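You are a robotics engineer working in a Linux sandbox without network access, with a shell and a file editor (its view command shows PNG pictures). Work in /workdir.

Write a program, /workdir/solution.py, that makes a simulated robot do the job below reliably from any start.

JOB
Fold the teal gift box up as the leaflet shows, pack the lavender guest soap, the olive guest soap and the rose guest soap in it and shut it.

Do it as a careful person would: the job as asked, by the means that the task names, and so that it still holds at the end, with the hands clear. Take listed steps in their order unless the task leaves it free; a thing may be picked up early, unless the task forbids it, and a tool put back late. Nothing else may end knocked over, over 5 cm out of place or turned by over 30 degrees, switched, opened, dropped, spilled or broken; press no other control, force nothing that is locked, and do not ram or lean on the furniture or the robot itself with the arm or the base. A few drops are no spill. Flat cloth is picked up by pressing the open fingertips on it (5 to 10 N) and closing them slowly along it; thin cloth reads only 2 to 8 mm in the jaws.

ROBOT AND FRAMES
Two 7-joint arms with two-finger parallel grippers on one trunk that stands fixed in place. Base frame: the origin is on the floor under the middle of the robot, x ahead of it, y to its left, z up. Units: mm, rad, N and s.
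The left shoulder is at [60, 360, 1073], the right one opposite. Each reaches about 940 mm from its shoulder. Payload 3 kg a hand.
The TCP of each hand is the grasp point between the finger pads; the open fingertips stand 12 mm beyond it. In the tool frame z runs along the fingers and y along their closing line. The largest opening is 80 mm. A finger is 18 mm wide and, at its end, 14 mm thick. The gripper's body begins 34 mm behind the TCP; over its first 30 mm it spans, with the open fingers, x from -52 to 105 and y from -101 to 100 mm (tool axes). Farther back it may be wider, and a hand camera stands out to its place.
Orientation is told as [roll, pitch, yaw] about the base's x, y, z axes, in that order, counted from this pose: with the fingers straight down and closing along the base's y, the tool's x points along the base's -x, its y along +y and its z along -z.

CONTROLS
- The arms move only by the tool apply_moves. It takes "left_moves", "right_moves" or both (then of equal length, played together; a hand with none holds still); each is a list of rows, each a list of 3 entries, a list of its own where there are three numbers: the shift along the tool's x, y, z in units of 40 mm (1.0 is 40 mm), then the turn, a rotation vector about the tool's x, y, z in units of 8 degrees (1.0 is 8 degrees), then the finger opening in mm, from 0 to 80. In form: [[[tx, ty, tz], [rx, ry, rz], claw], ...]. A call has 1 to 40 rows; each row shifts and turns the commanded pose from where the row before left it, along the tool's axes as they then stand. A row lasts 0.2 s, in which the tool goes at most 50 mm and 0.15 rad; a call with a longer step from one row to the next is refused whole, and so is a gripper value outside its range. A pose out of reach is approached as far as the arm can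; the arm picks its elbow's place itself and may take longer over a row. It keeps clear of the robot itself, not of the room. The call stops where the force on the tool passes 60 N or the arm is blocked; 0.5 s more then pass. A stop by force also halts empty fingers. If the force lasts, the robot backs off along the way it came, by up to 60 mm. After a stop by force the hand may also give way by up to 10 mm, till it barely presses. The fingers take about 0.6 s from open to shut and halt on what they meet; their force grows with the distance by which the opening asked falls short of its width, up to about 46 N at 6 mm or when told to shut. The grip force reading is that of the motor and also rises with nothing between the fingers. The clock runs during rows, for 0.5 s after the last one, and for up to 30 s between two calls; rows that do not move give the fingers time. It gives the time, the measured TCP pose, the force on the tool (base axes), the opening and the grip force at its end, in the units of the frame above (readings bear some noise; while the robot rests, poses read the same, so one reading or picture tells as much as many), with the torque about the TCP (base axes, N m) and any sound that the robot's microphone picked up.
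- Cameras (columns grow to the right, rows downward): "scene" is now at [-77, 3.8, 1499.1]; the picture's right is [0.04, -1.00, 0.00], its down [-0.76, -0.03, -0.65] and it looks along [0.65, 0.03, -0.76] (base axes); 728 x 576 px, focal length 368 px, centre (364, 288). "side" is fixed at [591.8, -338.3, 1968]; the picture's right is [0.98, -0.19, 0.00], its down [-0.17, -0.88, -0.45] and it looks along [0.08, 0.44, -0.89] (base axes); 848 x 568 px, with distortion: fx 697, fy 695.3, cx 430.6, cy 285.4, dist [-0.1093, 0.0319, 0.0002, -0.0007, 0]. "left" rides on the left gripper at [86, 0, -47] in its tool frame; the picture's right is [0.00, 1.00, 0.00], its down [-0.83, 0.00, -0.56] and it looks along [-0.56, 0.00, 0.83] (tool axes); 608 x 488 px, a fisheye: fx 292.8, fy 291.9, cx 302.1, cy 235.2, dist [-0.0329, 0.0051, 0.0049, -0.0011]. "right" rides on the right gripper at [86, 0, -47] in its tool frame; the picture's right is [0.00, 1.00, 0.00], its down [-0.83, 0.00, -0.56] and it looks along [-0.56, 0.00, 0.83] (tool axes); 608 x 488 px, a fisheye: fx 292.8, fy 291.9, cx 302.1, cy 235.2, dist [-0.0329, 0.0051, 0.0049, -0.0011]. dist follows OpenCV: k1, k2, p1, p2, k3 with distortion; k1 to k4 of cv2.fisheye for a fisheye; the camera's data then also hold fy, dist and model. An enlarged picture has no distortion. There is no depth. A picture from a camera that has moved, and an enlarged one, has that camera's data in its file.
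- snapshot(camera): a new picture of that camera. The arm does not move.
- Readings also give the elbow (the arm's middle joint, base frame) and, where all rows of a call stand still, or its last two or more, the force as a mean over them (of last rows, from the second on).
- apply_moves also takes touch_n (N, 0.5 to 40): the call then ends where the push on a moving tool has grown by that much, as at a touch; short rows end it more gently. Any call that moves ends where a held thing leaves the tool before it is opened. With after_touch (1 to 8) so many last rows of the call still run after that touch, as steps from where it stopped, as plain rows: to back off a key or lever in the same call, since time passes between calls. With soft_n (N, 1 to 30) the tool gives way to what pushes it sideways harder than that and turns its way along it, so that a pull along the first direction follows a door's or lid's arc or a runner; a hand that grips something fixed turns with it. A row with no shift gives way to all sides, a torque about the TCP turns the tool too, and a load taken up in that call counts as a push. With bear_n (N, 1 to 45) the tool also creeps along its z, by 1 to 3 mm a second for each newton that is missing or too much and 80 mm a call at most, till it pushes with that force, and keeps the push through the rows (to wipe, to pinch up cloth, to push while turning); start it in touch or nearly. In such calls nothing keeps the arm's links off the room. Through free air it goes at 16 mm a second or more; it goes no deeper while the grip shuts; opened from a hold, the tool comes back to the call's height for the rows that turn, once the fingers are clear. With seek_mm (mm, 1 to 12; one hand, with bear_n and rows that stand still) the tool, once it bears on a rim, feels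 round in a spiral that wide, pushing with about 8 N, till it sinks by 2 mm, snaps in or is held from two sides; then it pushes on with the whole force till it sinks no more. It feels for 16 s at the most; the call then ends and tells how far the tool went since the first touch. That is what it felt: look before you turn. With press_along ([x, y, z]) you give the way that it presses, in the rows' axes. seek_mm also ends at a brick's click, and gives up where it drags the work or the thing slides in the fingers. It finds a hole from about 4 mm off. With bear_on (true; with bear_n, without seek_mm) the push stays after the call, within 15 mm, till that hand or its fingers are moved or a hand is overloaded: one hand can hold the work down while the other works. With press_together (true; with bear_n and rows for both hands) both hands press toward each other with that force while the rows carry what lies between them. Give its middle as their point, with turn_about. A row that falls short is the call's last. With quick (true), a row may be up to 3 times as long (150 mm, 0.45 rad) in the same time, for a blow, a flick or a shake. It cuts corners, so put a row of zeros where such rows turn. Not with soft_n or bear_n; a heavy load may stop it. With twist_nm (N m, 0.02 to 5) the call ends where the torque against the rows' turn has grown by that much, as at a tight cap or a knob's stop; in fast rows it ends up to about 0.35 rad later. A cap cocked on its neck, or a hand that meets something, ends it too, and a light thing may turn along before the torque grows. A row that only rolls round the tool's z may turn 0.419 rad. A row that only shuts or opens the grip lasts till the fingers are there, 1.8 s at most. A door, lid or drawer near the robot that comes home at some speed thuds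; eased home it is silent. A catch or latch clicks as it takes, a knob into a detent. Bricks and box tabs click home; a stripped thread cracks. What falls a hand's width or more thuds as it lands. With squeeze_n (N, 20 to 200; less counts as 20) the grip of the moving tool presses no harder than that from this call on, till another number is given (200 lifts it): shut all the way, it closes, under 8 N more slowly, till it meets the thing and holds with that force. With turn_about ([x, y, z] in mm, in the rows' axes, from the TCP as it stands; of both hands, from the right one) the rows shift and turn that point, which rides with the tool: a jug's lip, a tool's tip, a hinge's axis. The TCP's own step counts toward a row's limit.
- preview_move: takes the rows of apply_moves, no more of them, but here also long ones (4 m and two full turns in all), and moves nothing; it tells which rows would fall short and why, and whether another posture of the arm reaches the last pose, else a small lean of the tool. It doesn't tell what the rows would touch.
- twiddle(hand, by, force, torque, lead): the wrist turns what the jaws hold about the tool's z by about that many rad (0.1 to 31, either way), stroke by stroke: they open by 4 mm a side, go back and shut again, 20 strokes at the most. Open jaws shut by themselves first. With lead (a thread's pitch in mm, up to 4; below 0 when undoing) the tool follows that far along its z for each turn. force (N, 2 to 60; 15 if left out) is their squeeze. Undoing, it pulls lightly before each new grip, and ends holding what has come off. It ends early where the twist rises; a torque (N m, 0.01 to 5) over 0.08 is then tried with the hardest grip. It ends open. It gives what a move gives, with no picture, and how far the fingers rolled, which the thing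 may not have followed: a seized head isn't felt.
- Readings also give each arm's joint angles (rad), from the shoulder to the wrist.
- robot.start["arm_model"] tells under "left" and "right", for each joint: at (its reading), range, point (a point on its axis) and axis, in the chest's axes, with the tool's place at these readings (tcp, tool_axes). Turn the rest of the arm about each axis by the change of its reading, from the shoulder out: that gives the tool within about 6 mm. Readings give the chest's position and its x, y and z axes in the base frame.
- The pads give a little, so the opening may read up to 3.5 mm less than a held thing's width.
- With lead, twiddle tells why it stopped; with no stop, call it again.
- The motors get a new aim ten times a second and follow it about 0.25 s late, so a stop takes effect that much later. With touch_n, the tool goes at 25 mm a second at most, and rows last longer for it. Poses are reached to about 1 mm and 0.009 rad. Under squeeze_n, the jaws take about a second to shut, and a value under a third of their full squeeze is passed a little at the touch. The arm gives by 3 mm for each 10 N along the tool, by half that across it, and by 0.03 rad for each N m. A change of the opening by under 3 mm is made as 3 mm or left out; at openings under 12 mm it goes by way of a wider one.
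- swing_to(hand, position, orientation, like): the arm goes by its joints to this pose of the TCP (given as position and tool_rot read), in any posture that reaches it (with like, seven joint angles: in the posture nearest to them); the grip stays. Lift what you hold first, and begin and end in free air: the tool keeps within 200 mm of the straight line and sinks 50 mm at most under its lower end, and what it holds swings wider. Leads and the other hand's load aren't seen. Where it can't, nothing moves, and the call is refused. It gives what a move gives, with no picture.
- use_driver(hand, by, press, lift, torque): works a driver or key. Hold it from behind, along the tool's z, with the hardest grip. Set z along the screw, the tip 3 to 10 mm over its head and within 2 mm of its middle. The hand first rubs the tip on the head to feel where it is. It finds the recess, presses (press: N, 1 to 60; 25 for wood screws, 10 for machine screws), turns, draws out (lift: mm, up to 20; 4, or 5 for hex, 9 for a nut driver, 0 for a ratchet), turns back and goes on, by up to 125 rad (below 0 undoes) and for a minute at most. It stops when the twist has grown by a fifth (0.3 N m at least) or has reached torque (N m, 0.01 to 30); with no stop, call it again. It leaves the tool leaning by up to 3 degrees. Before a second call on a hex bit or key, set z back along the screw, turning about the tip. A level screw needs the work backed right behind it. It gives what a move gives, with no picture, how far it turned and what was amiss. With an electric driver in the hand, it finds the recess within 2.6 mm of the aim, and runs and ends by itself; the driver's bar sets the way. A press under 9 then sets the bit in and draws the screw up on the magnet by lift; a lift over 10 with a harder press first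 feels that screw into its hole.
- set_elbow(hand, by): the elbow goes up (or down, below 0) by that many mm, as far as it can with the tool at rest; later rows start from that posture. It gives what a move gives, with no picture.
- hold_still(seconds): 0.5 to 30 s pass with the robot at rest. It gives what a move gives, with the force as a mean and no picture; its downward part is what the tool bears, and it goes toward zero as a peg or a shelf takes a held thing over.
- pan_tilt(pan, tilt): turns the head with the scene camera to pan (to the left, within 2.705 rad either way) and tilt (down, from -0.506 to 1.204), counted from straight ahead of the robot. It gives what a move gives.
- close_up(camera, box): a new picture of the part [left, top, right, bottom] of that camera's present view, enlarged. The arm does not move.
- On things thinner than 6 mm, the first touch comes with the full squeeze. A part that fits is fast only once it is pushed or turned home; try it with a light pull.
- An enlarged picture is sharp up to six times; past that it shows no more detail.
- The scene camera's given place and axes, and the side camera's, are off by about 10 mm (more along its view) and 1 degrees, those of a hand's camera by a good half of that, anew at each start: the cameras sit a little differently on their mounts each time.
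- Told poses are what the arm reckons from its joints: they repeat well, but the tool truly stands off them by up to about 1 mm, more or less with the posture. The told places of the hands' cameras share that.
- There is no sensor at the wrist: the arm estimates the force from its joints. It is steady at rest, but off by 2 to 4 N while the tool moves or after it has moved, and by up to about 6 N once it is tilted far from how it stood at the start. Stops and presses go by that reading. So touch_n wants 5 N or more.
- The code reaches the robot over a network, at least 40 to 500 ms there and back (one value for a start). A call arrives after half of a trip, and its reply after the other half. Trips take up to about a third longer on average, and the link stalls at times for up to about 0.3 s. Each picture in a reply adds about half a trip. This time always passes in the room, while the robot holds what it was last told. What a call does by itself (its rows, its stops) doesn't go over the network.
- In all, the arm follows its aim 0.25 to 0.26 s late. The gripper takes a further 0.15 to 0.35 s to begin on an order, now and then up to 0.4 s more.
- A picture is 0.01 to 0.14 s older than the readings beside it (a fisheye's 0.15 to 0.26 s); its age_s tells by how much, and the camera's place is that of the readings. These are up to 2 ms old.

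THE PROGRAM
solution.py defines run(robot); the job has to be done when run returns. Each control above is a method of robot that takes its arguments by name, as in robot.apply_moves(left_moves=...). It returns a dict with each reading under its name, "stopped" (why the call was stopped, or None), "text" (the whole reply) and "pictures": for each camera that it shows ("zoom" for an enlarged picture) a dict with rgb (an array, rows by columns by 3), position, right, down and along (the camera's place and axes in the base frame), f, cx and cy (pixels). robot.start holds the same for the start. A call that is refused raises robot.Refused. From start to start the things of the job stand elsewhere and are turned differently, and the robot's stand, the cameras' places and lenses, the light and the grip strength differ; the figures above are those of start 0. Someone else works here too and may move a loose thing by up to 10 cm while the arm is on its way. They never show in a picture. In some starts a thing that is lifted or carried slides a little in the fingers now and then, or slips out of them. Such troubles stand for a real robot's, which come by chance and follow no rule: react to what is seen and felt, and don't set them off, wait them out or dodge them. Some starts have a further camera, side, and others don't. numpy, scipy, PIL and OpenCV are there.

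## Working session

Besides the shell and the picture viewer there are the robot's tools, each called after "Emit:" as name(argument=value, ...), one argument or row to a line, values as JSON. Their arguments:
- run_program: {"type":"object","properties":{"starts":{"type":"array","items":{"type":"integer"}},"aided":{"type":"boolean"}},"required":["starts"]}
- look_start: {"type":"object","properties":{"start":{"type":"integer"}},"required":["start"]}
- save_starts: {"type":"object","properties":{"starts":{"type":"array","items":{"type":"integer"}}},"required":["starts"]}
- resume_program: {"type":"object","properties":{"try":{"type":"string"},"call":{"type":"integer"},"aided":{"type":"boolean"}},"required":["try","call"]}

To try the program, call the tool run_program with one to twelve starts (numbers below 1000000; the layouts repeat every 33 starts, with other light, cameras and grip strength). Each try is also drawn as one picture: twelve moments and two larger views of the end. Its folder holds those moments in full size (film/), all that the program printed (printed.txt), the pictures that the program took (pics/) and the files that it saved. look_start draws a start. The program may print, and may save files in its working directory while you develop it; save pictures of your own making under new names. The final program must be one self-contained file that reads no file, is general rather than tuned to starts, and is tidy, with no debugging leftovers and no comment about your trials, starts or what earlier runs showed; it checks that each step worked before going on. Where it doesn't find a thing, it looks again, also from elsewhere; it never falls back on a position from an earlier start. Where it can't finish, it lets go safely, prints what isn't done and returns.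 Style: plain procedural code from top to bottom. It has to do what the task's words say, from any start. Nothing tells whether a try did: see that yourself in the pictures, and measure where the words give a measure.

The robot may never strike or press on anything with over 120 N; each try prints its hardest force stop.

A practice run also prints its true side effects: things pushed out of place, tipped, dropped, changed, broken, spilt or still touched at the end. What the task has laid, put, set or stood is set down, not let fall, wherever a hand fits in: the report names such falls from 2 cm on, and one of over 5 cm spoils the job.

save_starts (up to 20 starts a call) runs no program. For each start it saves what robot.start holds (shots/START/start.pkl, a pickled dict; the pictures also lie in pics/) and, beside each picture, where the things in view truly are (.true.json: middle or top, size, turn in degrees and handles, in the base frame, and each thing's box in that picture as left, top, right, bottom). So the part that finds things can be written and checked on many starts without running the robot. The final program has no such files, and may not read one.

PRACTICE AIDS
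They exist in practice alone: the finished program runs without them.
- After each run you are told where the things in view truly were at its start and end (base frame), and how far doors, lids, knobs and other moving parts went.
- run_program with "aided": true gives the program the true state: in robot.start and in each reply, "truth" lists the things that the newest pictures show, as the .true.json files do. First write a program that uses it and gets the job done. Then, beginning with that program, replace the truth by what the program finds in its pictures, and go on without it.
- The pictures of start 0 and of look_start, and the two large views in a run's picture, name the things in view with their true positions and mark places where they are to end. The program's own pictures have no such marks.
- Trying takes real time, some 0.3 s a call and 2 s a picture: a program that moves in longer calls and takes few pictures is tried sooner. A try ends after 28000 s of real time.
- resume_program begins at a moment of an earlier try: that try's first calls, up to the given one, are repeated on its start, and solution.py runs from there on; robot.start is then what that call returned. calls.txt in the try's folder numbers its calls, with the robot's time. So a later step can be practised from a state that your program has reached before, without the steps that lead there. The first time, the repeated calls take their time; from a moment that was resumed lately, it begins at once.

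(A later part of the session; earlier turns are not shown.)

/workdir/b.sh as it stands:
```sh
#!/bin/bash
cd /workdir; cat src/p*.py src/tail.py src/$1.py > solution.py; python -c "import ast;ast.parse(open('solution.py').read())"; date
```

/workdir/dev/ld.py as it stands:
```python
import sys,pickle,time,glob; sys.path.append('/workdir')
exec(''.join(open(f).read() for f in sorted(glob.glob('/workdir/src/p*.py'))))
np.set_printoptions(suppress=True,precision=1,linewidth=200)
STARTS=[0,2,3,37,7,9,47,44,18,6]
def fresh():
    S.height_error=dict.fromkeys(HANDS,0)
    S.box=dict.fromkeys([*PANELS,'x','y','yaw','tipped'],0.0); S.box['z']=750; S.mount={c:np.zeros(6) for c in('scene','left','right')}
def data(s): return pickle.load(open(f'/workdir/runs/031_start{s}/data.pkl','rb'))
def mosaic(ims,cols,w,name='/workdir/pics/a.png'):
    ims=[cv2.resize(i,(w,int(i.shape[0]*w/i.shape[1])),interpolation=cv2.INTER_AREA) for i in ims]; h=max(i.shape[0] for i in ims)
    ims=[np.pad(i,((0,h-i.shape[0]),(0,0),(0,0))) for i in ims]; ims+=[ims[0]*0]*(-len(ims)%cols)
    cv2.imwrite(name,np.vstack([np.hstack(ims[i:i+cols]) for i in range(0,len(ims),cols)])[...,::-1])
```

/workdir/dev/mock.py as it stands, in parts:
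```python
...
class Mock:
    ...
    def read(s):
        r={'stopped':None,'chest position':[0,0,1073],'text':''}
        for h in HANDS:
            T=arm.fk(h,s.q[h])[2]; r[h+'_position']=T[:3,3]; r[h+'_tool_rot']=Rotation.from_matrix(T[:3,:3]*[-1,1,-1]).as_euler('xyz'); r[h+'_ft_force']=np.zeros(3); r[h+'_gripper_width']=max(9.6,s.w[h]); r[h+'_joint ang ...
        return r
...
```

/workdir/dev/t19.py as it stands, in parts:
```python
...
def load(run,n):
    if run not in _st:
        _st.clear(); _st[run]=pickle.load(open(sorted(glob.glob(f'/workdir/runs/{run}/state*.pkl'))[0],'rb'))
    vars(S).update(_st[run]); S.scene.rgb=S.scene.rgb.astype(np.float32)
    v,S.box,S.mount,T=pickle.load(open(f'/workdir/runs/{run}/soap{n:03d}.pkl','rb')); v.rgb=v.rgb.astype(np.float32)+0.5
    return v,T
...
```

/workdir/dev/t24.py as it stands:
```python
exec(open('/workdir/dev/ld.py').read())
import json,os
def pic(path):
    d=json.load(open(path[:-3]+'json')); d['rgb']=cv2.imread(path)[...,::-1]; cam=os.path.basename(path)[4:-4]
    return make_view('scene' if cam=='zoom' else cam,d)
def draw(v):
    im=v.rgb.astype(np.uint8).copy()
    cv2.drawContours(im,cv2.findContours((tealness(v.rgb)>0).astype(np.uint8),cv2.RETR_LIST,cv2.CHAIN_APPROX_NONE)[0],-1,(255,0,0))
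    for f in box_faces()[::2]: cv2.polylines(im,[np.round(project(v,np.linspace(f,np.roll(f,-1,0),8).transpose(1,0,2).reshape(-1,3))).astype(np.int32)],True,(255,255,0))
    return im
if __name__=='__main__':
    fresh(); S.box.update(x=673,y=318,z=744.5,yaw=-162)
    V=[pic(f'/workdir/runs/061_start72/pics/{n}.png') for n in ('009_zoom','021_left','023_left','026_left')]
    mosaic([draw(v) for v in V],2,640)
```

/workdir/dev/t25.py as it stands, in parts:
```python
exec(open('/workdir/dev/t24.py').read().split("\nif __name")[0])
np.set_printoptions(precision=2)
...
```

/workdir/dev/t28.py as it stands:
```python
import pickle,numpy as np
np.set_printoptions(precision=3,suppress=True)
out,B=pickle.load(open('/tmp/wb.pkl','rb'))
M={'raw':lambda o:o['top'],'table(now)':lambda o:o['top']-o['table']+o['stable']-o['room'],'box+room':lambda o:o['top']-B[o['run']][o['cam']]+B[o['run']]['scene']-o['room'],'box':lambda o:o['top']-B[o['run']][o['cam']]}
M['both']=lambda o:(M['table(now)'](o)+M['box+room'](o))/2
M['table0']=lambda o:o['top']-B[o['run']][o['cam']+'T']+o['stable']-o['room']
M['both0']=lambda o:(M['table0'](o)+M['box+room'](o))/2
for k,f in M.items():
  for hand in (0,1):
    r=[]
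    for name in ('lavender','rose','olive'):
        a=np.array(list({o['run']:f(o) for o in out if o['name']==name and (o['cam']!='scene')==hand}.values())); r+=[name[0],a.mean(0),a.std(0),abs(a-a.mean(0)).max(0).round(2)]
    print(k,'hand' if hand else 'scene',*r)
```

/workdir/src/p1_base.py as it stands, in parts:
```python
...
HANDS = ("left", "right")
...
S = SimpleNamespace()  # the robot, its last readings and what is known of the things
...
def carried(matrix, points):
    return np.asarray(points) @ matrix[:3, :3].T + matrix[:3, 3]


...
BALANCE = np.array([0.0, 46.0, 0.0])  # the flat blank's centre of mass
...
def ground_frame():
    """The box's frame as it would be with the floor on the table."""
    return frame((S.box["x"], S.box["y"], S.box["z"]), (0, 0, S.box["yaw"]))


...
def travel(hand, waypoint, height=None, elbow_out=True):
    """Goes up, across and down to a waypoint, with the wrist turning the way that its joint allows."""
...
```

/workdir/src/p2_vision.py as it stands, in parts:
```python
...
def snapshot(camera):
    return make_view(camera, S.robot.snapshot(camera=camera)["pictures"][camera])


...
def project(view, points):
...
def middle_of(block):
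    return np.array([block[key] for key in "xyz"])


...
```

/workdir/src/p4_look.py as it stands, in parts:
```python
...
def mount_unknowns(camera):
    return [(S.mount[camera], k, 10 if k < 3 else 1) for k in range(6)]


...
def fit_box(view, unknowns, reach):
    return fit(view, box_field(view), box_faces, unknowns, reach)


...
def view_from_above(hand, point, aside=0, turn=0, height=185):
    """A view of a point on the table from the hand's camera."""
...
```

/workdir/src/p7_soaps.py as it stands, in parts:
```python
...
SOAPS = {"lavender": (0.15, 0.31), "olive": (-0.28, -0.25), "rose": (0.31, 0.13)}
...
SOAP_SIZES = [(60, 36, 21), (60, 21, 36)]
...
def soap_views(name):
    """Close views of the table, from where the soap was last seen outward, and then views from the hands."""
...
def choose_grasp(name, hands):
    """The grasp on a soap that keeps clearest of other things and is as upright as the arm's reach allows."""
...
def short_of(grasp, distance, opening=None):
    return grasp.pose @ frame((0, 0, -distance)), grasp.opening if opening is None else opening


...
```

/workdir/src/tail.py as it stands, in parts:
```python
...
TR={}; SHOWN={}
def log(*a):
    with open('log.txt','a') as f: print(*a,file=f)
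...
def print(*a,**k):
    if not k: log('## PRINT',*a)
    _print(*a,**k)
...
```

```bash
cd /workdir; ls shots/330/pics; python - <<'E'
import json
d=json.load(open('/workdir/shots/330/pics/000_scene.true.json'))
d=d if isinstance(d,list) else d.get('things',d)
print([t for t in d if 'soap' in t['name']][:2])
E
python dev/t28.py
```

```text
000_left.json
000_left.png
000_left.true.json
000_right.json
000_right.png
000_right.true.json
000_scene.json
000_scene.png
000_scene.true.json
000_side.json
000_side.png
000_side.true.json
[{'name': 'lavender guest soap', 'centre': [842.0, -42.0, 763.0], 'size': [60.0, 36.0, 21.0], 'yaw': 80.0, 'tilt': 0, 'foot_top_z': [753.0, 774.0], 'box': [370, 316, 390, 329]}, {'name': 'olive guest soap', 'centre': [772.0, -26.0, 763.0], 'size': [60.0, 36.0, 21.0], 'yaw': 77.0, 'tilt': 0, 'foot_top_z': [753.0, 774.0], 'box': [365, 330, 386, 344]}]
raw scene l [0.161 0.294] [0.035 0.046] [0.11 0.09] r [0.319 0.125] [0.033 0.052] [0.06 0.12] o [-0.243 -0.251] [0.038 0.058] [0.09 0.15]
raw hand l [0.167 0.304] [0.048 0.071] [0.11 0.15] r [0.331 0.117] [0.057 0.081] [0.12 0.18] o [-0.256 -0.265] [0.054 0.072] [0.14 0.14]
table(now) scene l [0.132 0.321] [0.016 0.026] [0.03 0.06] r [0.294 0.146] [0.025 0.022] [0.06 0.05] o [-0.272 -0.228] [0.022 0.021] [0.06 0.05]
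table(now) hand l [0.164 0.287] [0.034 0.051] [0.08 0.13] r [0.328 0.106] [0.027 0.047] [0.06 0.11] o [-0.261 -0.276] [0.029 0.036] [0.07 0.11]
box+room scene l [0.135 0.318] [0.015 0.026] [0.03 0.05] r [0.297 0.143] [0.024 0.025] [0.06 0.06] o [-0.27 -0.23] [0.022 0.02 ] [0.06 0.05]
box+room hand l [0.158 0.316] [0.06  0.033] [0.12 0.06] r [0.313 0.129] [0.087 0.048] [0.19 0.09] o [-0.264 -0.253] [0.061 0.04 ] [0.11 0.1 ]
box scene l [0.79  0.292] [0.072 0.039] [0.18 0.1 ] r [0.954 0.12 ] [0.079 0.038] [0.14 0.08] o [ 0.388 -0.257] [0.055 0.038] [0.13 0.11]
box hand l [0.815 0.289] [0.06 0.04] [0.12 0.08] r [0.972 0.102] [0.065 0.049] [0.12 0.09] o [ 0.393 -0.28 ] [0.055 0.054] [0.13 0.11]
both scene l [0.134 0.32 ] [0.015 0.026] [0.03 0.05] r [0.295 0.145] [0.024 0.024] [0.06 0.05] o [-0.271 -0.229] [0.022 0.02 ] [0.06 0.05]
both hand l [0.161 0.301] [0.028 0.03 ] [0.06 0.06] r [0.321 0.117] [0.048 0.037] [0.11 0.06] o [-0.263 -0.264] [0.025 0.025] [0.05 0.06]
table0 scene l [0.136 0.316] [0.015 0.025] [0.03 0.05] r [0.297 0.141] [0.023 0.025] [0.05 0.06] o [-0.269 -0.234] [0.023 0.023] [0.06 0.05]
table0 hand l [0.155 0.31 ] [0.034 0.045] [0.08 0.11] r [0.323 0.122] [0.03  0.045] [0.07 0.1 ] o [-0.267 -0.259] [0.027 0.033] [0.06 0.09]
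both0 scene l [0.135 0.317] [0.015 0.025] [0.03 0.05] r [0.297 0.142] [0.024 0.025] [0.05 0.06] o [-0.269 -0.232] [0.022 0.021] [0.06 0.05]
both0 hand l [0.157 0.313] [0.028 0.029] [0.06 0.06] r [0.318 0.125] [0.049 0.037] [0.11 0.07] o [-0.266 -0.256] [0.024 0.025] [0.05 0.05]
```

Emit:
save_starts(
  starts=[20,21,22,23,24,53,54,55,56,57,86,87,88,89,90,350,351,352,353,354],
)

```text
shots/20: start.pkl, pics/000_scene.true.json, pics/000_right.true.json, pics/000_left.true.json, pics/000_side.true.json
shots/21: start.pkl, pics/000_scene.true.json, pics/000_right.true.json, pics/000_left.true.json, pics/000_side.true.json
shots/22: start.pkl, pics/000_scene.true.json, pics/000_right.true.json, pics/000_left.true.json, pics/000_side.true.json
shots/23: start.pkl, pics/000_scene.true.json, pics/000_right.true.json, pics/000_left.true.json, pics/000_side.true.json
shots/24: start.pkl, pics/000_scene.true.json, pics/000_right.true.json, pics/000_left.true.json, pics/000_side.true.json
shots/53: start.pkl, pics/000_scene.true.json, pics/000_right.true.json, pics/000_left.true.json, pics/000_side.true.json
shots/54: start.pkl, pics/000_scene.true.json, pics/000_right.true.json, pics/000_left.true.json, pics/000_side.true.json
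shots/55: start.pkl, pics/000_scene.true.json, pics/000_right.true.json, pics/000_left.true.json, pics/000_side.true.json
shots/56: start.pkl, pics/000_scene.true.json, pics/000_right.true.json, pics/000_left.true.json, pics/000_side.true.json
shots/57: start.pkl, pics/000_scene.true.json, pics/000_right.true.json, pics/000_left.true.json, pics/000_side.true.json
shots/86: start.pkl, pics/000_scene.true.json, pics/000_right.true.json, pics/000_left.true.json, pics/000_side.true.json
shots/87: start.pkl, pics/000_scene.true.json, pics/000_right.true.json, pics/000_left.true.json, pics/000_side.true.json
shots/88: start.pkl, pics/000_scene.true.json, pics/000_right.true.json, pics/000_left.true.json, pics/000_side.true.json
shots/89: start.pkl, pics/000_scene.true.json, pics/000_right.true.json, pics/000_left.true.json, pics/000_side.true.json
shots/90: start.pkl, pics/000_scene.true.json, pics/000_right.true.json, pics/000_left.true.json, pics/000_side.true.json
shots/350: start.pkl, pics/000_scene.true.json, pics/000_right.true.json, pics/000_left.true.json, pics/000_side.true.json
shots/351: start.pkl, pics/000_scene.true.json, pics/000_right.true.json, pics/000_left.true.json, pics/000_side.true.json
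shots/352: start.pkl, pics/000_scene.true.json, pics/000_right.true.json, pics/000_left.true.json, pics/000_side.true.json
shots/353: start.pkl, pics/000_scene.true.json, pics/000_right.true.json, pics/000_left.true.json, pics/000_side.true.json
shots/354: start.pkl, pics/000_scene.true.json, pics/000_right.true.json, pics/000_left.true.json, pics/000_side.true.json
```

Emit:
save_starts(
  starts=[363,364,365,366,367,368,369,370,371,372,373,374,375,376,377,378,379,380,381,382],
)

```text
shots/363: start.pkl, pics/000_scene.true.json, pics/000_right.true.json, pics/000_left.true.json, pics/000_side.true.json
shots/364: start.pkl, pics/000_scene.true.json, pics/000_right.true.json, pics/000_left.true.json, pics/000_side.true.json
shots/365: start.pkl, pics/000_scene.true.json, pics/000_right.true.json, pics/000_left.true.json, pics/000_side.true.json
shots/366: start.pkl, pics/000_scene.true.json, pics/000_right.true.json, pics/000_left.true.json, pics/000_side.true.json
shots/367: start.pkl, pics/000_scene.true.json, pics/000_right.true.json, pics/000_left.true.json, pics/000_side.true.json
shots/368: start.pkl, pics/000_scene.true.json, pics/000_right.true.json, pics/000_left.true.json, pics/000_side.true.json
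shots/369: start.pkl, pics/000_scene.true.json, pics/000_right.true.json, pics/000_left.true.json, pics/000_side.true.json
shots/370: start.pkl, pics/000_scene.true.json, pics/000_right.true.json, pics/000_left.true.json, pics/000_side.true.json
shots/371: start.pkl, pics/000_scene.true.json, pics/000_right.true.json, pics/000_left.true.json, pics/000_side.true.json
shots/372: start.pkl, pics/000_scene.true.json, pics/000_right.true.json, pics/000_left.true.json, pics/000_side.true.json
shots/373: start.pkl, pics/000_scene.true.json, pics/000_right.true.json, pics/000_left.true.json, pics/000_side.true.json
shots/374: start.pkl, pics/000_scene.true.json, pics/000_right.true.json, pics/000_left.true.json, pics/000_side.true.json
shots/375: start.pkl, pics/000_scene.true.json, pics/000_right.true.json, pics/000_left.true.json, pics/000_side.true.json
shots/376: start.pkl, pics/000_scene.true.json, pics/000_right.true.json, pics/000_left.true.json, pics/000_side.true.json
shots/377: start.pkl, pics/000_scene.true.json, pics/000_right.true.json, pics/000_left.true.json, pics/000_side.true.json
shots/378: start.pkl, pics/000_scene.true.json, pics/000_right.true.json, pics/000_left.true.json, pics/000_side.true.json
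shots/379: start.pkl, pics/000_scene.true.json, pics/000_right.true.json, pics/000_left.true.json, pics/000_side.true.json
shots/380: start.pkl, pics/000_scene.true.json, pics/000_right.true.json, pics/000_left.true.json, pics/000_side.true.json
shots/381: start.pkl, pics/000_scene.true.json, pics/000_right.true.json, pics/000_left.true.json, pics/000_side.true.json
shots/382: start.pkl, pics/000_scene.true.json, pics/000_right.true.json, pics/000_left.true.json, pics/000_side.true.json
```

Emit:
save_starts(
  starts=[396,397,398,399,400,401,402,403,404,405,406,407,408,409,410,416,417,418,419,420],
)

```text
shots/396: start.pkl, pics/000_scene.true.json, pics/000_right.true.json, pics/000_left.true.json, pics/000_side.true.json
shots/397: start.pkl, pics/000_scene.true.json, pics/000_right.true.json, pics/000_left.true.json, pics/000_side.true.json
shots/398: start.pkl, pics/000_scene.true.json, pics/000_right.true.json, pics/000_left.true.json, pics/000_side.true.json
shots/399: start.pkl, pics/000_scene.true.json, pics/000_right.true.json, pics/000_left.true.json, pics/000_side.true.json
shots/400: start.pkl, pics/000_scene.true.json, pics/000_right.true.json, pics/000_left.true.json, pics/000_side.true.json
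shots/401: start.pkl, pics/000_scene.true.json, pics/000_right.true.json, pics/000_left.true.json, pics/000_side.true.json
shots/402: start.pkl, pics/000_scene.true.json, pics/000_right.true.json, pics/000_left.true.json, pics/000_side.true.json
shots/403: start.pkl, pics/000_scene.true.json, pics/000_right.true.json, pics/000_left.true.json, pics/000_side.true.json
shots/404: start.pkl, pics/000_scene.true.json, pics/000_right.true.json, pics/000_left.true.json, pics/000_side.true.json
shots/405: start.pkl, pics/000_scene.true.json, pics/000_right.true.json, pics/000_left.true.json, pics/000_side.true.json
shots/406: start.pkl, pics/000_scene.true.json, pics/000_right.true.json, pics/000_left.true.json, pics/000_side.true.json
shots/407: start.pkl, pics/000_scene.true.json, pics/000_right.true.json, pics/000_left.true.json, pics/000_side.true.json
shots/408: start.pkl, pics/000_scene.true.json, pics/000_right.true.json, pics/000_left.true.json, pics/000_side.true.json
shots/409: start.pkl, pics/000_scene.true.json, pics/000_right.true.json, pics/000_left.true.json, pics/000_side.true.json
shots/410: start.pkl, pics/000_scene.true.json, pics/000_right.true.json, pics/000_left.true.json, pics/000_side.true.json
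shots/416: start.pkl, pics/000_scene.true.json, pics/000_right.true.json, pics/000_left.true.json, pics/000_side.true.json
shots/417: start.pkl, pics/000_scene.true.json, pics/000_right.true.json, pics/000_left.true.json, pics/000_side.true.json
shots/418: start.pkl, pics/000_scene.true.json, pics/000_right.true.json, pics/000_left.true.json, pics/000_side.true.json
shots/419: start.pkl, pics/000_scene.true.json, pics/000_right.true.json, pics/000_left.true.json, pics/000_side.true.json
shots/420: start.pkl, pics/000_scene.true.json, pics/000_right.true.json, pics/000_left.true.json, pics/000_side.true.json
```

Emit:
save_starts(
  starts=[429,430,431,432,433,439,440,441,442,443,444,445,446,447,448,449,450,451,452,453],
)

```text
shots/429: start.pkl, pics/000_scene.true.json, pics/000_right.true.json, pics/000_left.true.json, pics/000_side.true.json
shots/430: start.pkl, pics/000_scene.true.json, pics/000_right.true.json, pics/000_left.true.json, pics/000_side.true.json
shots/431: start.pkl, pics/000_scene.true.json, pics/000_right.true.json, pics/000_left.true.json, pics/000_side.true.json
shots/432: start.pkl, pics/000_scene.true.json, pics/000_right.true.json, pics/000_left.true.json, pics/000_side.true.json
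shots/433: start.pkl, pics/000_scene.true.json, pics/000_right.true.json, pics/000_left.true.json, pics/000_side.true.json
shots/439: start.pkl, pics/000_scene.true.json, pics/000_right.true.json, pics/000_left.true.json, pics/000_side.true.json
shots/440: start.pkl, pics/000_scene.true.json, pics/000_right.true.json, pics/000_left.true.json, pics/000_side.true.json
shots/441: start.pkl, pics/000_scene.true.json, pics/000_right.true.json, pics/000_left.true.json, pics/000_side.true.json
shots/442: start.pkl, pics/000_scene.true.json, pics/000_right.true.json, pics/000_left.true.json, pics/000_side.true.json
shots/443: start.pkl, pics/000_scene.true.json, pics/000_right.true.json, pics/000_left.true.json, pics/000_side.true.json
shots/444: start.pkl, pics/000_scene.true.json, pics/000_right.true.json, pics/000_left.true.json, pics/000_side.true.json
shots/445: start.pkl, pics/000_scene.true.json, pics/000_right.true.json, pics/000_left.true.json, pics/000_side.true.json
shots/446: start.pkl, pics/000_scene.true.json, pics/000_right.true.json, pics/000_left.true.json, pics/000_side.true.json
shots/447: start.pkl, pics/000_scene.true.json, pics/000_right.true.json, pics/000_left.true.json, pics/000_side.true.json
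shots/448: start.pkl, pics/000_scene.true.json, pics/000_right.true.json, pics/000_left.true.json, pics/000_side.true.json
shots/449: start.pkl, pics/000_scene.true.json, pics/000_right.true.json, pics/000_left.true.json, pics/000_side.true.json
shots/450: start.pkl, pics/000_scene.true.json, pics/000_right.true.json, pics/000_left.true.json, pics/000_side.true.json
shots/451: start.pkl, pics/000_scene.true.json, pics/000_right.true.json, pics/000_left.true.json, pics/000_side.true.json
shots/452: start.pkl, pics/000_scene.true.json, pics/000_right.true.json, pics/000_left.true.json, pics/000_side.true.json
shots/453: start.pkl, pics/000_scene.true.json, pics/000_right.true.json, pics/000_left.true.json, pics/000_side.true.json
```

```bash
cd /workdir; cat > dev/t32.py <<'E'
exec(open('/workdir/dev/t24.py').read().split("\nif __name")[0])
np.set_printoptions(precision=2)
raw=lambda c: np.log((c[..., ::2] + 4) / (c[..., 1:2] + 4))
fresh(); R=[]
for d in sorted(glob.glob('/workdir/shots/*'),key=lambda d:int(d.split('/')[-1])):
    s=int(d.split('/')[-1]); v=pic(d+'/pics/000_scene.png'); T=json.load(open(d+'/pics/000_scene.true.json')); T=T if isinstance(T,list) else T['things']
    B=[t for t in T if 'soap' in t['name']] or [t for t in T if 'box' in t['name']]
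    if not B: print(s,'nothing'); continue
    c=np.mean([t['centre'] for t in B],0); p=project(v,c).astype(int)
    crop=v.rgb[p[1]-35:p[1]+35,p[0]-50:p[0]+50]
    wood=crop[(raw(crop)[...,1]<-.12)&(raw(crop)[...,0]>-.02)]
    hands=[]
    for h in HANDS:
        w=pic(d+f'/pics/000_{h}.png').rgb; w=w[w.max(-1)>25]; hands+=[np.percentile(w.max(-1),90),*np.median(raw(w),0)]
    R.append((s,np.percentile(wood[:,1],80) if len(wood) else 0,(crop.max(-1)>248).mean(),*np.median(raw(v.rgb),(0,1)),*np.median(raw(wood),0),*hands,crop))
pickle.dump(R,open('/tmp/light.pkl','wb'))
A=np.array([r[:-1] for r in R]); print(len(A))
for k,n in enumerate('woodG clip roomR roomB woodR woodB Lmax LR LB Rmax RR RB'.split(),1):
    o=np.argsort(np.nan_to_num(A[:,k],nan=np.nanmedian(A[:,k]))); print(n,np.nanpercentile(A[:,k],[5,50,95]),'low',[(int(A[i,0]),round(float(A[i,k]),2)) for i in o[:4]],'high',[(int(A[i,0]),round(float(A[i,k]),2)) for i in o[::-1][:9 if k<3 else 4]])
o=np.argsort(-A[:,2]-A[:,1]/1000); ims=[]
for i in list(o[:32])+list(o[-16:]):
    im=cv2.resize(R[i][-1].astype(np.uint8),(200,140)); cv2.putText(im,str(R[i][0]),(2,14),0,.5,(255,0,0),2); ims.append(im)
mosaic(ims,8,200)
E
python dev/t32.py 2>/dev/null
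```

```text
140
woodG [118.12 146.58 181.87] low [(35, 102.77), (450, 107.32), (3, 109.79), (406, 114.42)] high [(20, 229.89), (375, 205.06), (404, 199.91), (88, 193.6), (444, 184.49), (381, 184.21), (344, 184.1), (41, 181.75), (43, 180.63)]
clip [0.   0.   0.01] low [(0, 0.0), (1, 0.0), (3, 0.0), (4, 0.0)] high [(375, 0.67), (20, 0.58), (367, 0.02), (43, 0.02), (433, 0.01), (377, 0.01), (40, 0.01), (409, 0.01), (344, 0.01)]
roomR [-0.06  0.03  0.12] low [(450, -0.11), (7, -0.1), (404, -0.09), (88, -0.08)] high [(368, 0.19), (409, 0.16), (40, 0.15), (335, 0.13)]
roomB [-0.1  -0.02  0.06] low [(90, -0.16), (330, -0.11), (336, -0.11), (368, -0.11)] high [(3, 0.1), (11, 0.09), (448, 0.09), (0, 0.08)]
woodR [0.08 0.19 0.31] low [(450, -0.0), (331, 0.04), (12, 0.05), (88, 0.05)] high [(443, 0.41), (373, 0.39), (40, 0.38), (396, 0.37)]
woodB [-0.46 -0.27 -0.14] low [(41, -0.57), (365, -0.56), (90, -0.48), (397, -0.48)] high [(396, -0.13), (418, -0.14), (431, -0.14), (13, -0.14)]
Lmax [146.1  179.04 230.53] low [(87, 126.65), (340, 135.54), (450, 137.7), (21, 138.93)] high [(443, 254.21), (15, 253.64), (404, 242.57), (371, 239.76)]
LR [-0.03  0.05  0.15] low [(452, -0.12), (407, -0.11), (398, -0.09), (39, -0.07)] high [(420, 0.18), (90, 0.18), (368, 0.18), (352, 0.17)]
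LB [-0.17 -0.07  0.04] low [(352, -0.23), (56, -0.22), (439, -0.2), (418, -0.2)] high [(11, 0.08), (342, 0.07), (399, 0.07), (351, 0.06)]
Rmax [143.06 178.39 229.99] low [(331, 114.52), (7, 129.99), (332, 130.91), (86, 137.56)] high [(346, 254.45), (20, 254.41), (404, 248.18), (375, 243.17)]
RR [-0.04  0.05  0.16] low [(50, -0.09), (87, -0.07), (400, -0.05), (399, -0.05)] high [(344, 0.22), (49, 0.21), (406, 0.2), (10, 0.19)]
RB [-0.17 -0.07  0.03] low [(397, -0.33), (49, -0.27), (22, -0.22), (42, -0.2)] high [(377, 0.11), (14, 0.09), (398, 0.07), (11, 0.05)]
```

View /workdir/pics/a.png

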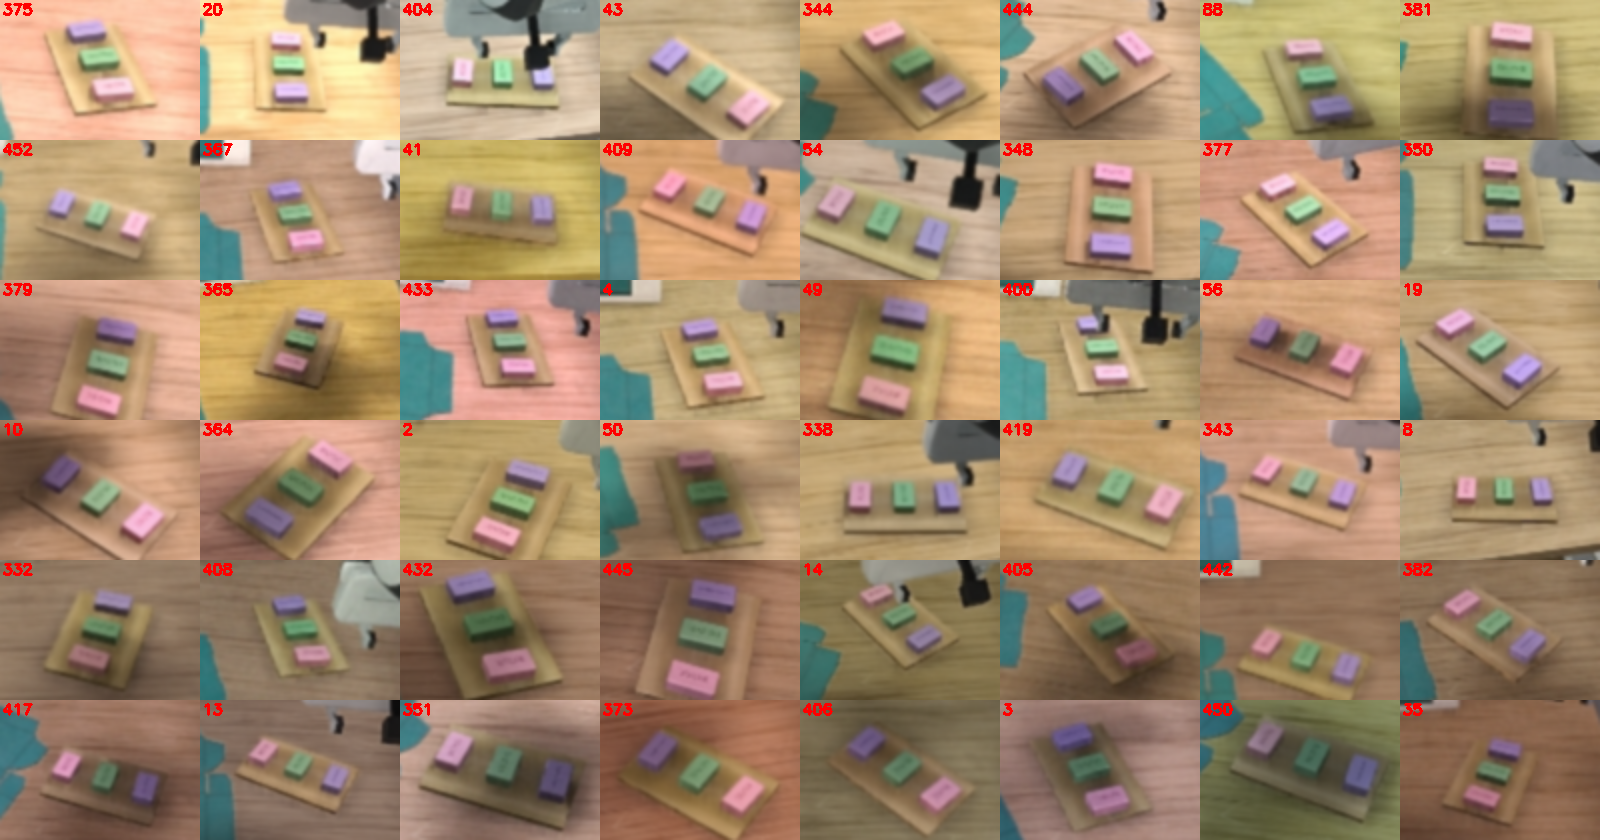

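```bash
cd /workdir && cat > src/m3.py <<'E'
LAST=2
def map_soaps():
    V=[]
    def add(tag,v): V.append((tag,SimpleNamespace(**{**vars(v),'rgb':np.round(v.rgb).astype(np.uint8)})))
    S.soaps={}
    for v in soap_views('rose'):
        if v.camera!='scene': add('high',v); break
        add('tile',v)
    v=view_from_above("right", carried(ground_frame(), BALANCE)); add('box',v)
    log('## right',fit_box(v, mount_unknowns("right"), 30))
    S.soaps={n:dict(zip('xyz',TR[n+' guest soap']['centre']),yaw=TR[n+' guest soap']['yaw'],size=SOAP_SIZES[0]) for n in SOAPS}
    for n in SOAPS:
        g=choose_grasp(n,['right']); travel('right',short_of(g,90,80),elbow_out=False); add(n,snapshot('right'))
    add('high',view_from_above('right',middle_of(S.soaps['olive']),height=200))
    _pickle.dump(V,open('views.pkl','wb'))
E
./b.sh m3
```

```text
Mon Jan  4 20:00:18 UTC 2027
```

Emit:
run_program(
  starts=[375,20,404,433,409,368,450,443,346,344,397,377],
  aided=true,
)

```text
start 375: the program ran to its end; ended at 75 s after 54 calls; force stops 0; side effects: none; picture: runs/071_start375/film.png
truly, at the start (base frame, mm): teal gift box middle [657.0, 175.0, 745.0], turned 16.0 degrees; lavender guest soap middle [870.0, -111.0, 764.0], turned 108.0 degrees; teal gift box inside top [656.0, 176.0, 747.0], turned 16.0 degrees; olive guest soap middle [801.0, -130.0, 764.0], turned 105.0 degrees; rose guest soap middle [731.0, -148.0, 764.0], turned 102.0 degrees; hand towel middle [653.0, -415.0, 1177.0], its own corners [[532.0, -415.0, 1049.0], [770.0, -428.0, 1051.0], [769.0, -405.0, 1059.0], [535.0, -404.0, 1060.0]], 6% lying open; teal gift box left lid wing middle [506.0, 308.0, 745.0], turned to 0.0 degrees (shut 90.0, open 0.0); teal gift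 box left back ear middle [518.0, 225.0, 745.0], turned to 0.0 degrees (shut 90.0, open 0.0); teal gift box back wall middle [634.0, 257.0, 745.0], turned to -0.0 degrees (shut 90.0, open 0.0); teal gift box lid middle [612.0, 335.0, 745.0], turned to -0.0 degrees (shut 90.0, open 0.0); teal gift box left side middle [540.0, 142.0, 745.0], turned to 0.0 degrees (shut 90.0, open 0.0); teal gift box lid flap middle [592.0, 408.0, 745.0], turned to 0.0 degrees (shut 90.0, open 0.0); teal gift box right lid wing middle [717.0, 367.0, 745.0], turned to 0.0 degrees (shut 90.0, open 0.0); teal gift box right back ear middle [750.0, 289.0, 745.0], turned to 0.0 degrees (shut 90.0, open 0.0); teal gift box left front ear middle [564.0, 58.0, 745.0], turned to -0.0 degrees (shut 90.0, open 0.0); teal gift box front wall middle [680.0, 92.0, 745.0], turned to -0.0 degrees (shut 90.0, open 0.0)
truly, at the end (base frame, mm): teal gift box middle [657.0, 175.0, 746.0], turned 16.0 degrees; lavender guest soap middle [870.0, -111.0, 764.0], turned 108.0 degrees; teal gift box inside top [656.0, 176.0, 747.0], turned 16.0 degrees; olive guest soap middle [801.0, -130.0, 764.0], turned 105.0 degrees; rose guest soap middle [731.0, -148.0, 764.0], turned 102.0 degrees; soap drying board middle [801.0, -130.0, 749.0], turned 105.0 degrees; teal gift box inner wall middle [694.0, 40.0, 746.0], turned to -0.0 degrees (shut 90.0, open 0.0); teal gift box wall top middle [687.0, 66.0, 746.0], turned to -0.0 degrees (shut 90.0, open 0.0); teal gift box front wall middle [680.0, 92.0, 746.0], turned to 0.0 degrees (shut 90.0, open 0.0); teal gift box left front ear middle [564.0, 58.0, 746.0], turned to -0.0 degrees (shut 90.0, open 0.0); hand towel middle [653.0, -415.0, 1177.0], its own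 corners [[532.0, -415.0, 1049.0], [770.0, -428.0, 1051.0], [769.0, -405.0, 1059.0], [535.0, -404.0, 1060.0]], 6% lying open; teal gift box right front ear middle [796.0, 123.0, 746.0], turned to -0.0 degrees (shut 90.0, open 0.0); teal gift box left lid wing middle [506.0, 308.0, 745.0], turned to 0.0 degrees (shut 90.0, open 0.0); teal gift box lid flap middle [592.0, 408.0, 745.0], turned to -0.0 degrees (shut 90.0, open 0.0); teal gift box left side middle [540.0, 142.0, 746.0], turned to 0.0 degrees (shut 90.0, open 0.0); teal gift box right side middle [773.0, 207.0, 746.0], turned to 0.0 degrees (shut 90.0, open 0.0)
truly, parts that move: teal gift box left lid wing turns from 90 (shut) to 0 (open) degrees: 0 at the start, 0 to 0 on the way, 0 at the end; teal gift box left back ear turns from 90 (shut) to 0 (open) degrees: 0 at the start, 0 to 0 on the way, 0 at the end; teal gift box back wall turns from 90 (shut) to 0 (open) degrees: -0 at the start, -0 to -0 on the way, -0 at the end; teal gift box lid turns from 90 (shut) to 0 (open) degrees: -0 at the start, -0 to -0 on the way, 0 at the end; teal gift box left side turns from 90 (shut) to 0 (open) degrees: 0 at the start, 0 to 0 on the way, 0 at the end; teal gift box lid flap turns from 90 (shut) to 0 (open) degrees: 0 at the start, 0 to 0 on the way, -0 at the end; teal gift box right lid wing turns from 90 (shut) to 0 (open) degrees: 0 at the start, 0 to 0 on the way, 0 at the end; teal gift box right back ear turns from 90 (shut) to 0 (open) degrees: 0 at the start, 0 to 0 on the way, 0 at the end
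The box is folded, packed and shut.

start 20: the program ran to its end; ended at 79 s after 54 calls; force stops 0; side effects: none; picture: runs/071_start20/film.png
truly, at the start (base frame, mm): teal gift box middle [657.0, 231.0, 742.0], turned -84.0 degrees; lavender guest soap middle [650.0, -64.0, 761.0], turned -83.0 degrees; teal gift box inside top [659.0, 231.0, 744.0], turned -84.0 degrees; olive guest soap middle [721.0, -59.0, 761.0], turned -86.0 degrees; rose guest soap middle [793.0, -54.0, 761.0], turned -89.0 degrees; teal gift box left side middle [644.0, 351.0, 742.0], turned to 0.0 degrees (shut 90.0, open 0.0); teal gift box left front ear middle [557.0, 341.0, 742.0], turned to -0.0 degrees (shut 90.0, open 0.0); teal gift box left back ear middle [728.0, 360.0, 742.0], turned to 0.0 degrees (shut 90.0, open 0.0); teal gift box front wall middle [572.0, 221.0, 742.0], turned to -0.0 degrees (shut 90.0, open 0.0); teal gift box wall top middle [545.0, 218.0, 742.0], turned to -0.0 degrees (shut 90.0, open 0.0); teal gift box inner wall middle [518.0, 215.0, 742.0], turned to -0.0 degrees (shut 90.0, open 0.0); teal gift box back wall middle [742.0, 241.0, 742.0], turned to -0.0 degrees (shut 90.0, open 0.0); teal gift box left lid wing middle [813.0, 359.0, 742.0], turned to 0.0 degrees (shut 90.0, open 0.0); soap drying board middle [721.0, -59.0, 746.0], turned -86.0 degrees; teal gift box right front ear middle [584.0, 102.0, 742.0], turned to -0.0 degrees (shut 90.0, open 0.0); teal gift box lid middle [822.0, 250.0, 742.0], turned to -0.0 degrees (shut 90.0, open 0.0)
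truly, at the end (base frame, mm): teal gift box middle [657.0, 231.0, 742.0], turned -84.0 degrees; lavender guest soap middle [650.0, -64.0, 761.0], turned -83.0 degrees; teal gift box inside top [659.0, 231.0, 744.0], turned -84.0 degrees; olive guest soap middle [721.0, -59.0, 761.0], turned -86.0 degrees; rose guest soap middle [793.0, -54.0, 761.0], turned -89.0 degrees; soap drying board middle [721.0, -59.0, 746.0], turned -86.0 degrees; teal gift box right front ear middle [584.0, 102.0, 742.0], turned to -0.0 degrees (shut 90.0, open 0.0); teal gift box right side middle [670.0, 111.0, 742.0], turned to 0.0 degrees (shut 90.0, open 0.0); teal gift box right back ear middle [755.0, 121.0, 742.0], turned to 0.0 degrees (shut 90.0, open 0.0); teal gift box right lid wing middle [837.0, 141.0, 742.0], turned to 0.0 degrees (shut 90.0, open 0.0); hand towel middle [742.0, -385.0, 1174.0], its own corners [[623.0, -405.0, 1045.0], [860.0, -379.0, 1047.0], [855.0, -356.0, 1056.0], [625.0, -394.0, 1057.0]], 6% lying open; teal gift box front wall middle [572.0, 221.0, 742.0], turned to 0.0 degrees (shut 90.0, open 0.0); teal gift box wall top middle [545.0, 218.0, 742.0], turned to -0.0 degrees (shut 90.0, open 0.0); teal gift box inner wall middle [518.0, 215.0, 742.0], turned to -0.0 degrees (shut 90.0, open 0.0); teal gift box left front ear middle [557.0, 341.0, 742.0], turned to -0.0 degrees (shut 90.0, open 0.0); teal gift box back wall middle [742.0, 241.0, 742.0], turned to -0.0 degrees (shut 90.0, open 0.0)
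truly, parts that move: teal gift box left side turns from 90 (shut) to 0 (open) degrees: 0 at the start, 0 to 0 on the way, 0 at the end; teal gift box left front ear turns from 90 (shut) to 0 (open) degrees: -0 at the start, -0 to -0 on the way, -0 at the end; teal gift box left back ear turns from 90 (shut) to 0 (open) degrees: 0 at the start, 0 to 0 on the way, 0 at the end; teal gift box front wall turns from 90 (shut) to 0 (open) degrees: -0 at the start, -0 to -0 on the way, 0 at the end; teal gift box wall top turns from 90 (shut) to 0 (open) degrees: -0 at the start, -0 to -0 on the way, -0 at the end; teal gift box inner wall turns from 90 (shut) to 0 (open) degrees: -0 at the start, -0 to -0 on the way, -0 at the end; teal gift box back wall turns from 90 (shut) to 0 (open) degrees: -0 at the start, -0 to -0 on the way, -0 at the end; teal gift box left lid wing turns from 90 (shut) to 0 (open) degrees: 0 at the start, 0 to 0 on the way, 0 at the end
The box is folded, packed and shut.

start 404: the program ran to its end; ended at 86 s after 55 calls; force stops 0; side effects: none; picture: runs/071_start404/film.png
truly, at the start (base frame, mm): teal gift box middle [684.0, 201.0, 751.0], turned -4.0 degrees; lavender guest soap middle [682.0, -241.0, 770.0], turned -3.0 degrees; teal gift box inside top [684.0, 203.0, 752.0], turned -4.0 degrees; olive guest soap middle [689.0, -169.0, 770.0], turned -6.0 degrees; rose guest soap middle [696.0, -98.0, 770.0], turned -9.0 degrees; teal gift box left side middle [563.0, 210.0, 751.0], turned to 0.0 degrees (shut 90.0, open 0.0); teal gift box left front ear middle [557.0, 123.0, 751.0], turned to -0.0 degrees (shut 90.0, open 0.0); teal gift box left back ear middle [570.0, 295.0, 751.0], turned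 to 0.0 degrees (shut 90.0, open 0.0); teal gift box front wall middle [677.0, 116.0, 751.0], turned to -0.0 degrees (shut 90.0, open 0.0); teal gift box back wall middle [690.0, 287.0, 751.0], turned to -0.0 degrees (shut 90.0, open 0.0); teal gift box wall top middle [675.0, 89.0, 751.0], turned to -0.0 degrees (shut 90.0, open 0.0); teal gift box inner wall middle [673.0, 62.0, 751.0], turned to -0.0 degrees (shut 90.0, open 0.0); teal gift box left lid wing middle [587.0, 378.0, 751.0], turned to 0.0 degrees (shut 90.0, open 0.0); soap drying board middle [689.0, -169.0, 754.0], turned -6.0 degrees; teal gift box lid middle [696.0, 367.0, 751.0], turned to -0.0 degrees (shut 90.0, open 0.0); teal gift box right side middle [804.0, 192.0, 751.0], turned to 0.0 degrees (shut 90.0, open 0.0)
truly, at the end (base frame, mm): teal gift box middle [684.0, 201.0, 751.0], turned -4.0 degrees; lavender guest soap middle [682.0, -241.0, 770.0], turned -3.0 degrees; teal gift box inside top [684.0, 203.0, 752.0], turned -4.0 degrees; olive guest soap middle [689.0, -169.0, 770.0], turned -6.0 degrees; rose guest soap middle [696.0, -98.0, 770.0], turned -9.0 degrees; soap drying board middle [689.0, -169.0, 754.0], turned -6.0 degrees; teal gift box inner wall middle [674.0, 61.0, 751.0], turned to -0.0 degrees (shut 90.0, open 0.0); teal gift box wall top middle [676.0, 88.0, 751.0], turned to -0.0 degrees (shut 90.0, open 0.0); teal gift box front wall middle [678.0, 116.0, 751.0], turned to 0.0 degrees (shut 90.0, open 0.0); teal gift box left front ear middle [558.0, 123.0, 751.0], turned to 0.0 degrees (shut 90.0, open 0.0); hand towel middle [761.0, -480.0, 1182.0], its own corners [[641.0, -494.0, 1054.0], [880.0, -480.0, 1056.0], [875.0, -457.0, 1064.0], [643.0, -483.0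, 1065.0]], 6% lying open; teal gift box left lid wing middle [588.0, 378.0, 751.0], turned to 0.0 degrees (shut 90.0, open 0.0); teal gift box right front ear middle [798.0, 105.0, 751.0], turned to 0.0 degrees (shut 90.0, open 0.0); teal gift box left back ear middle [570.0, 295.0, 751.0], turned to 0.0 degrees (shut 90.0, open 0.0)
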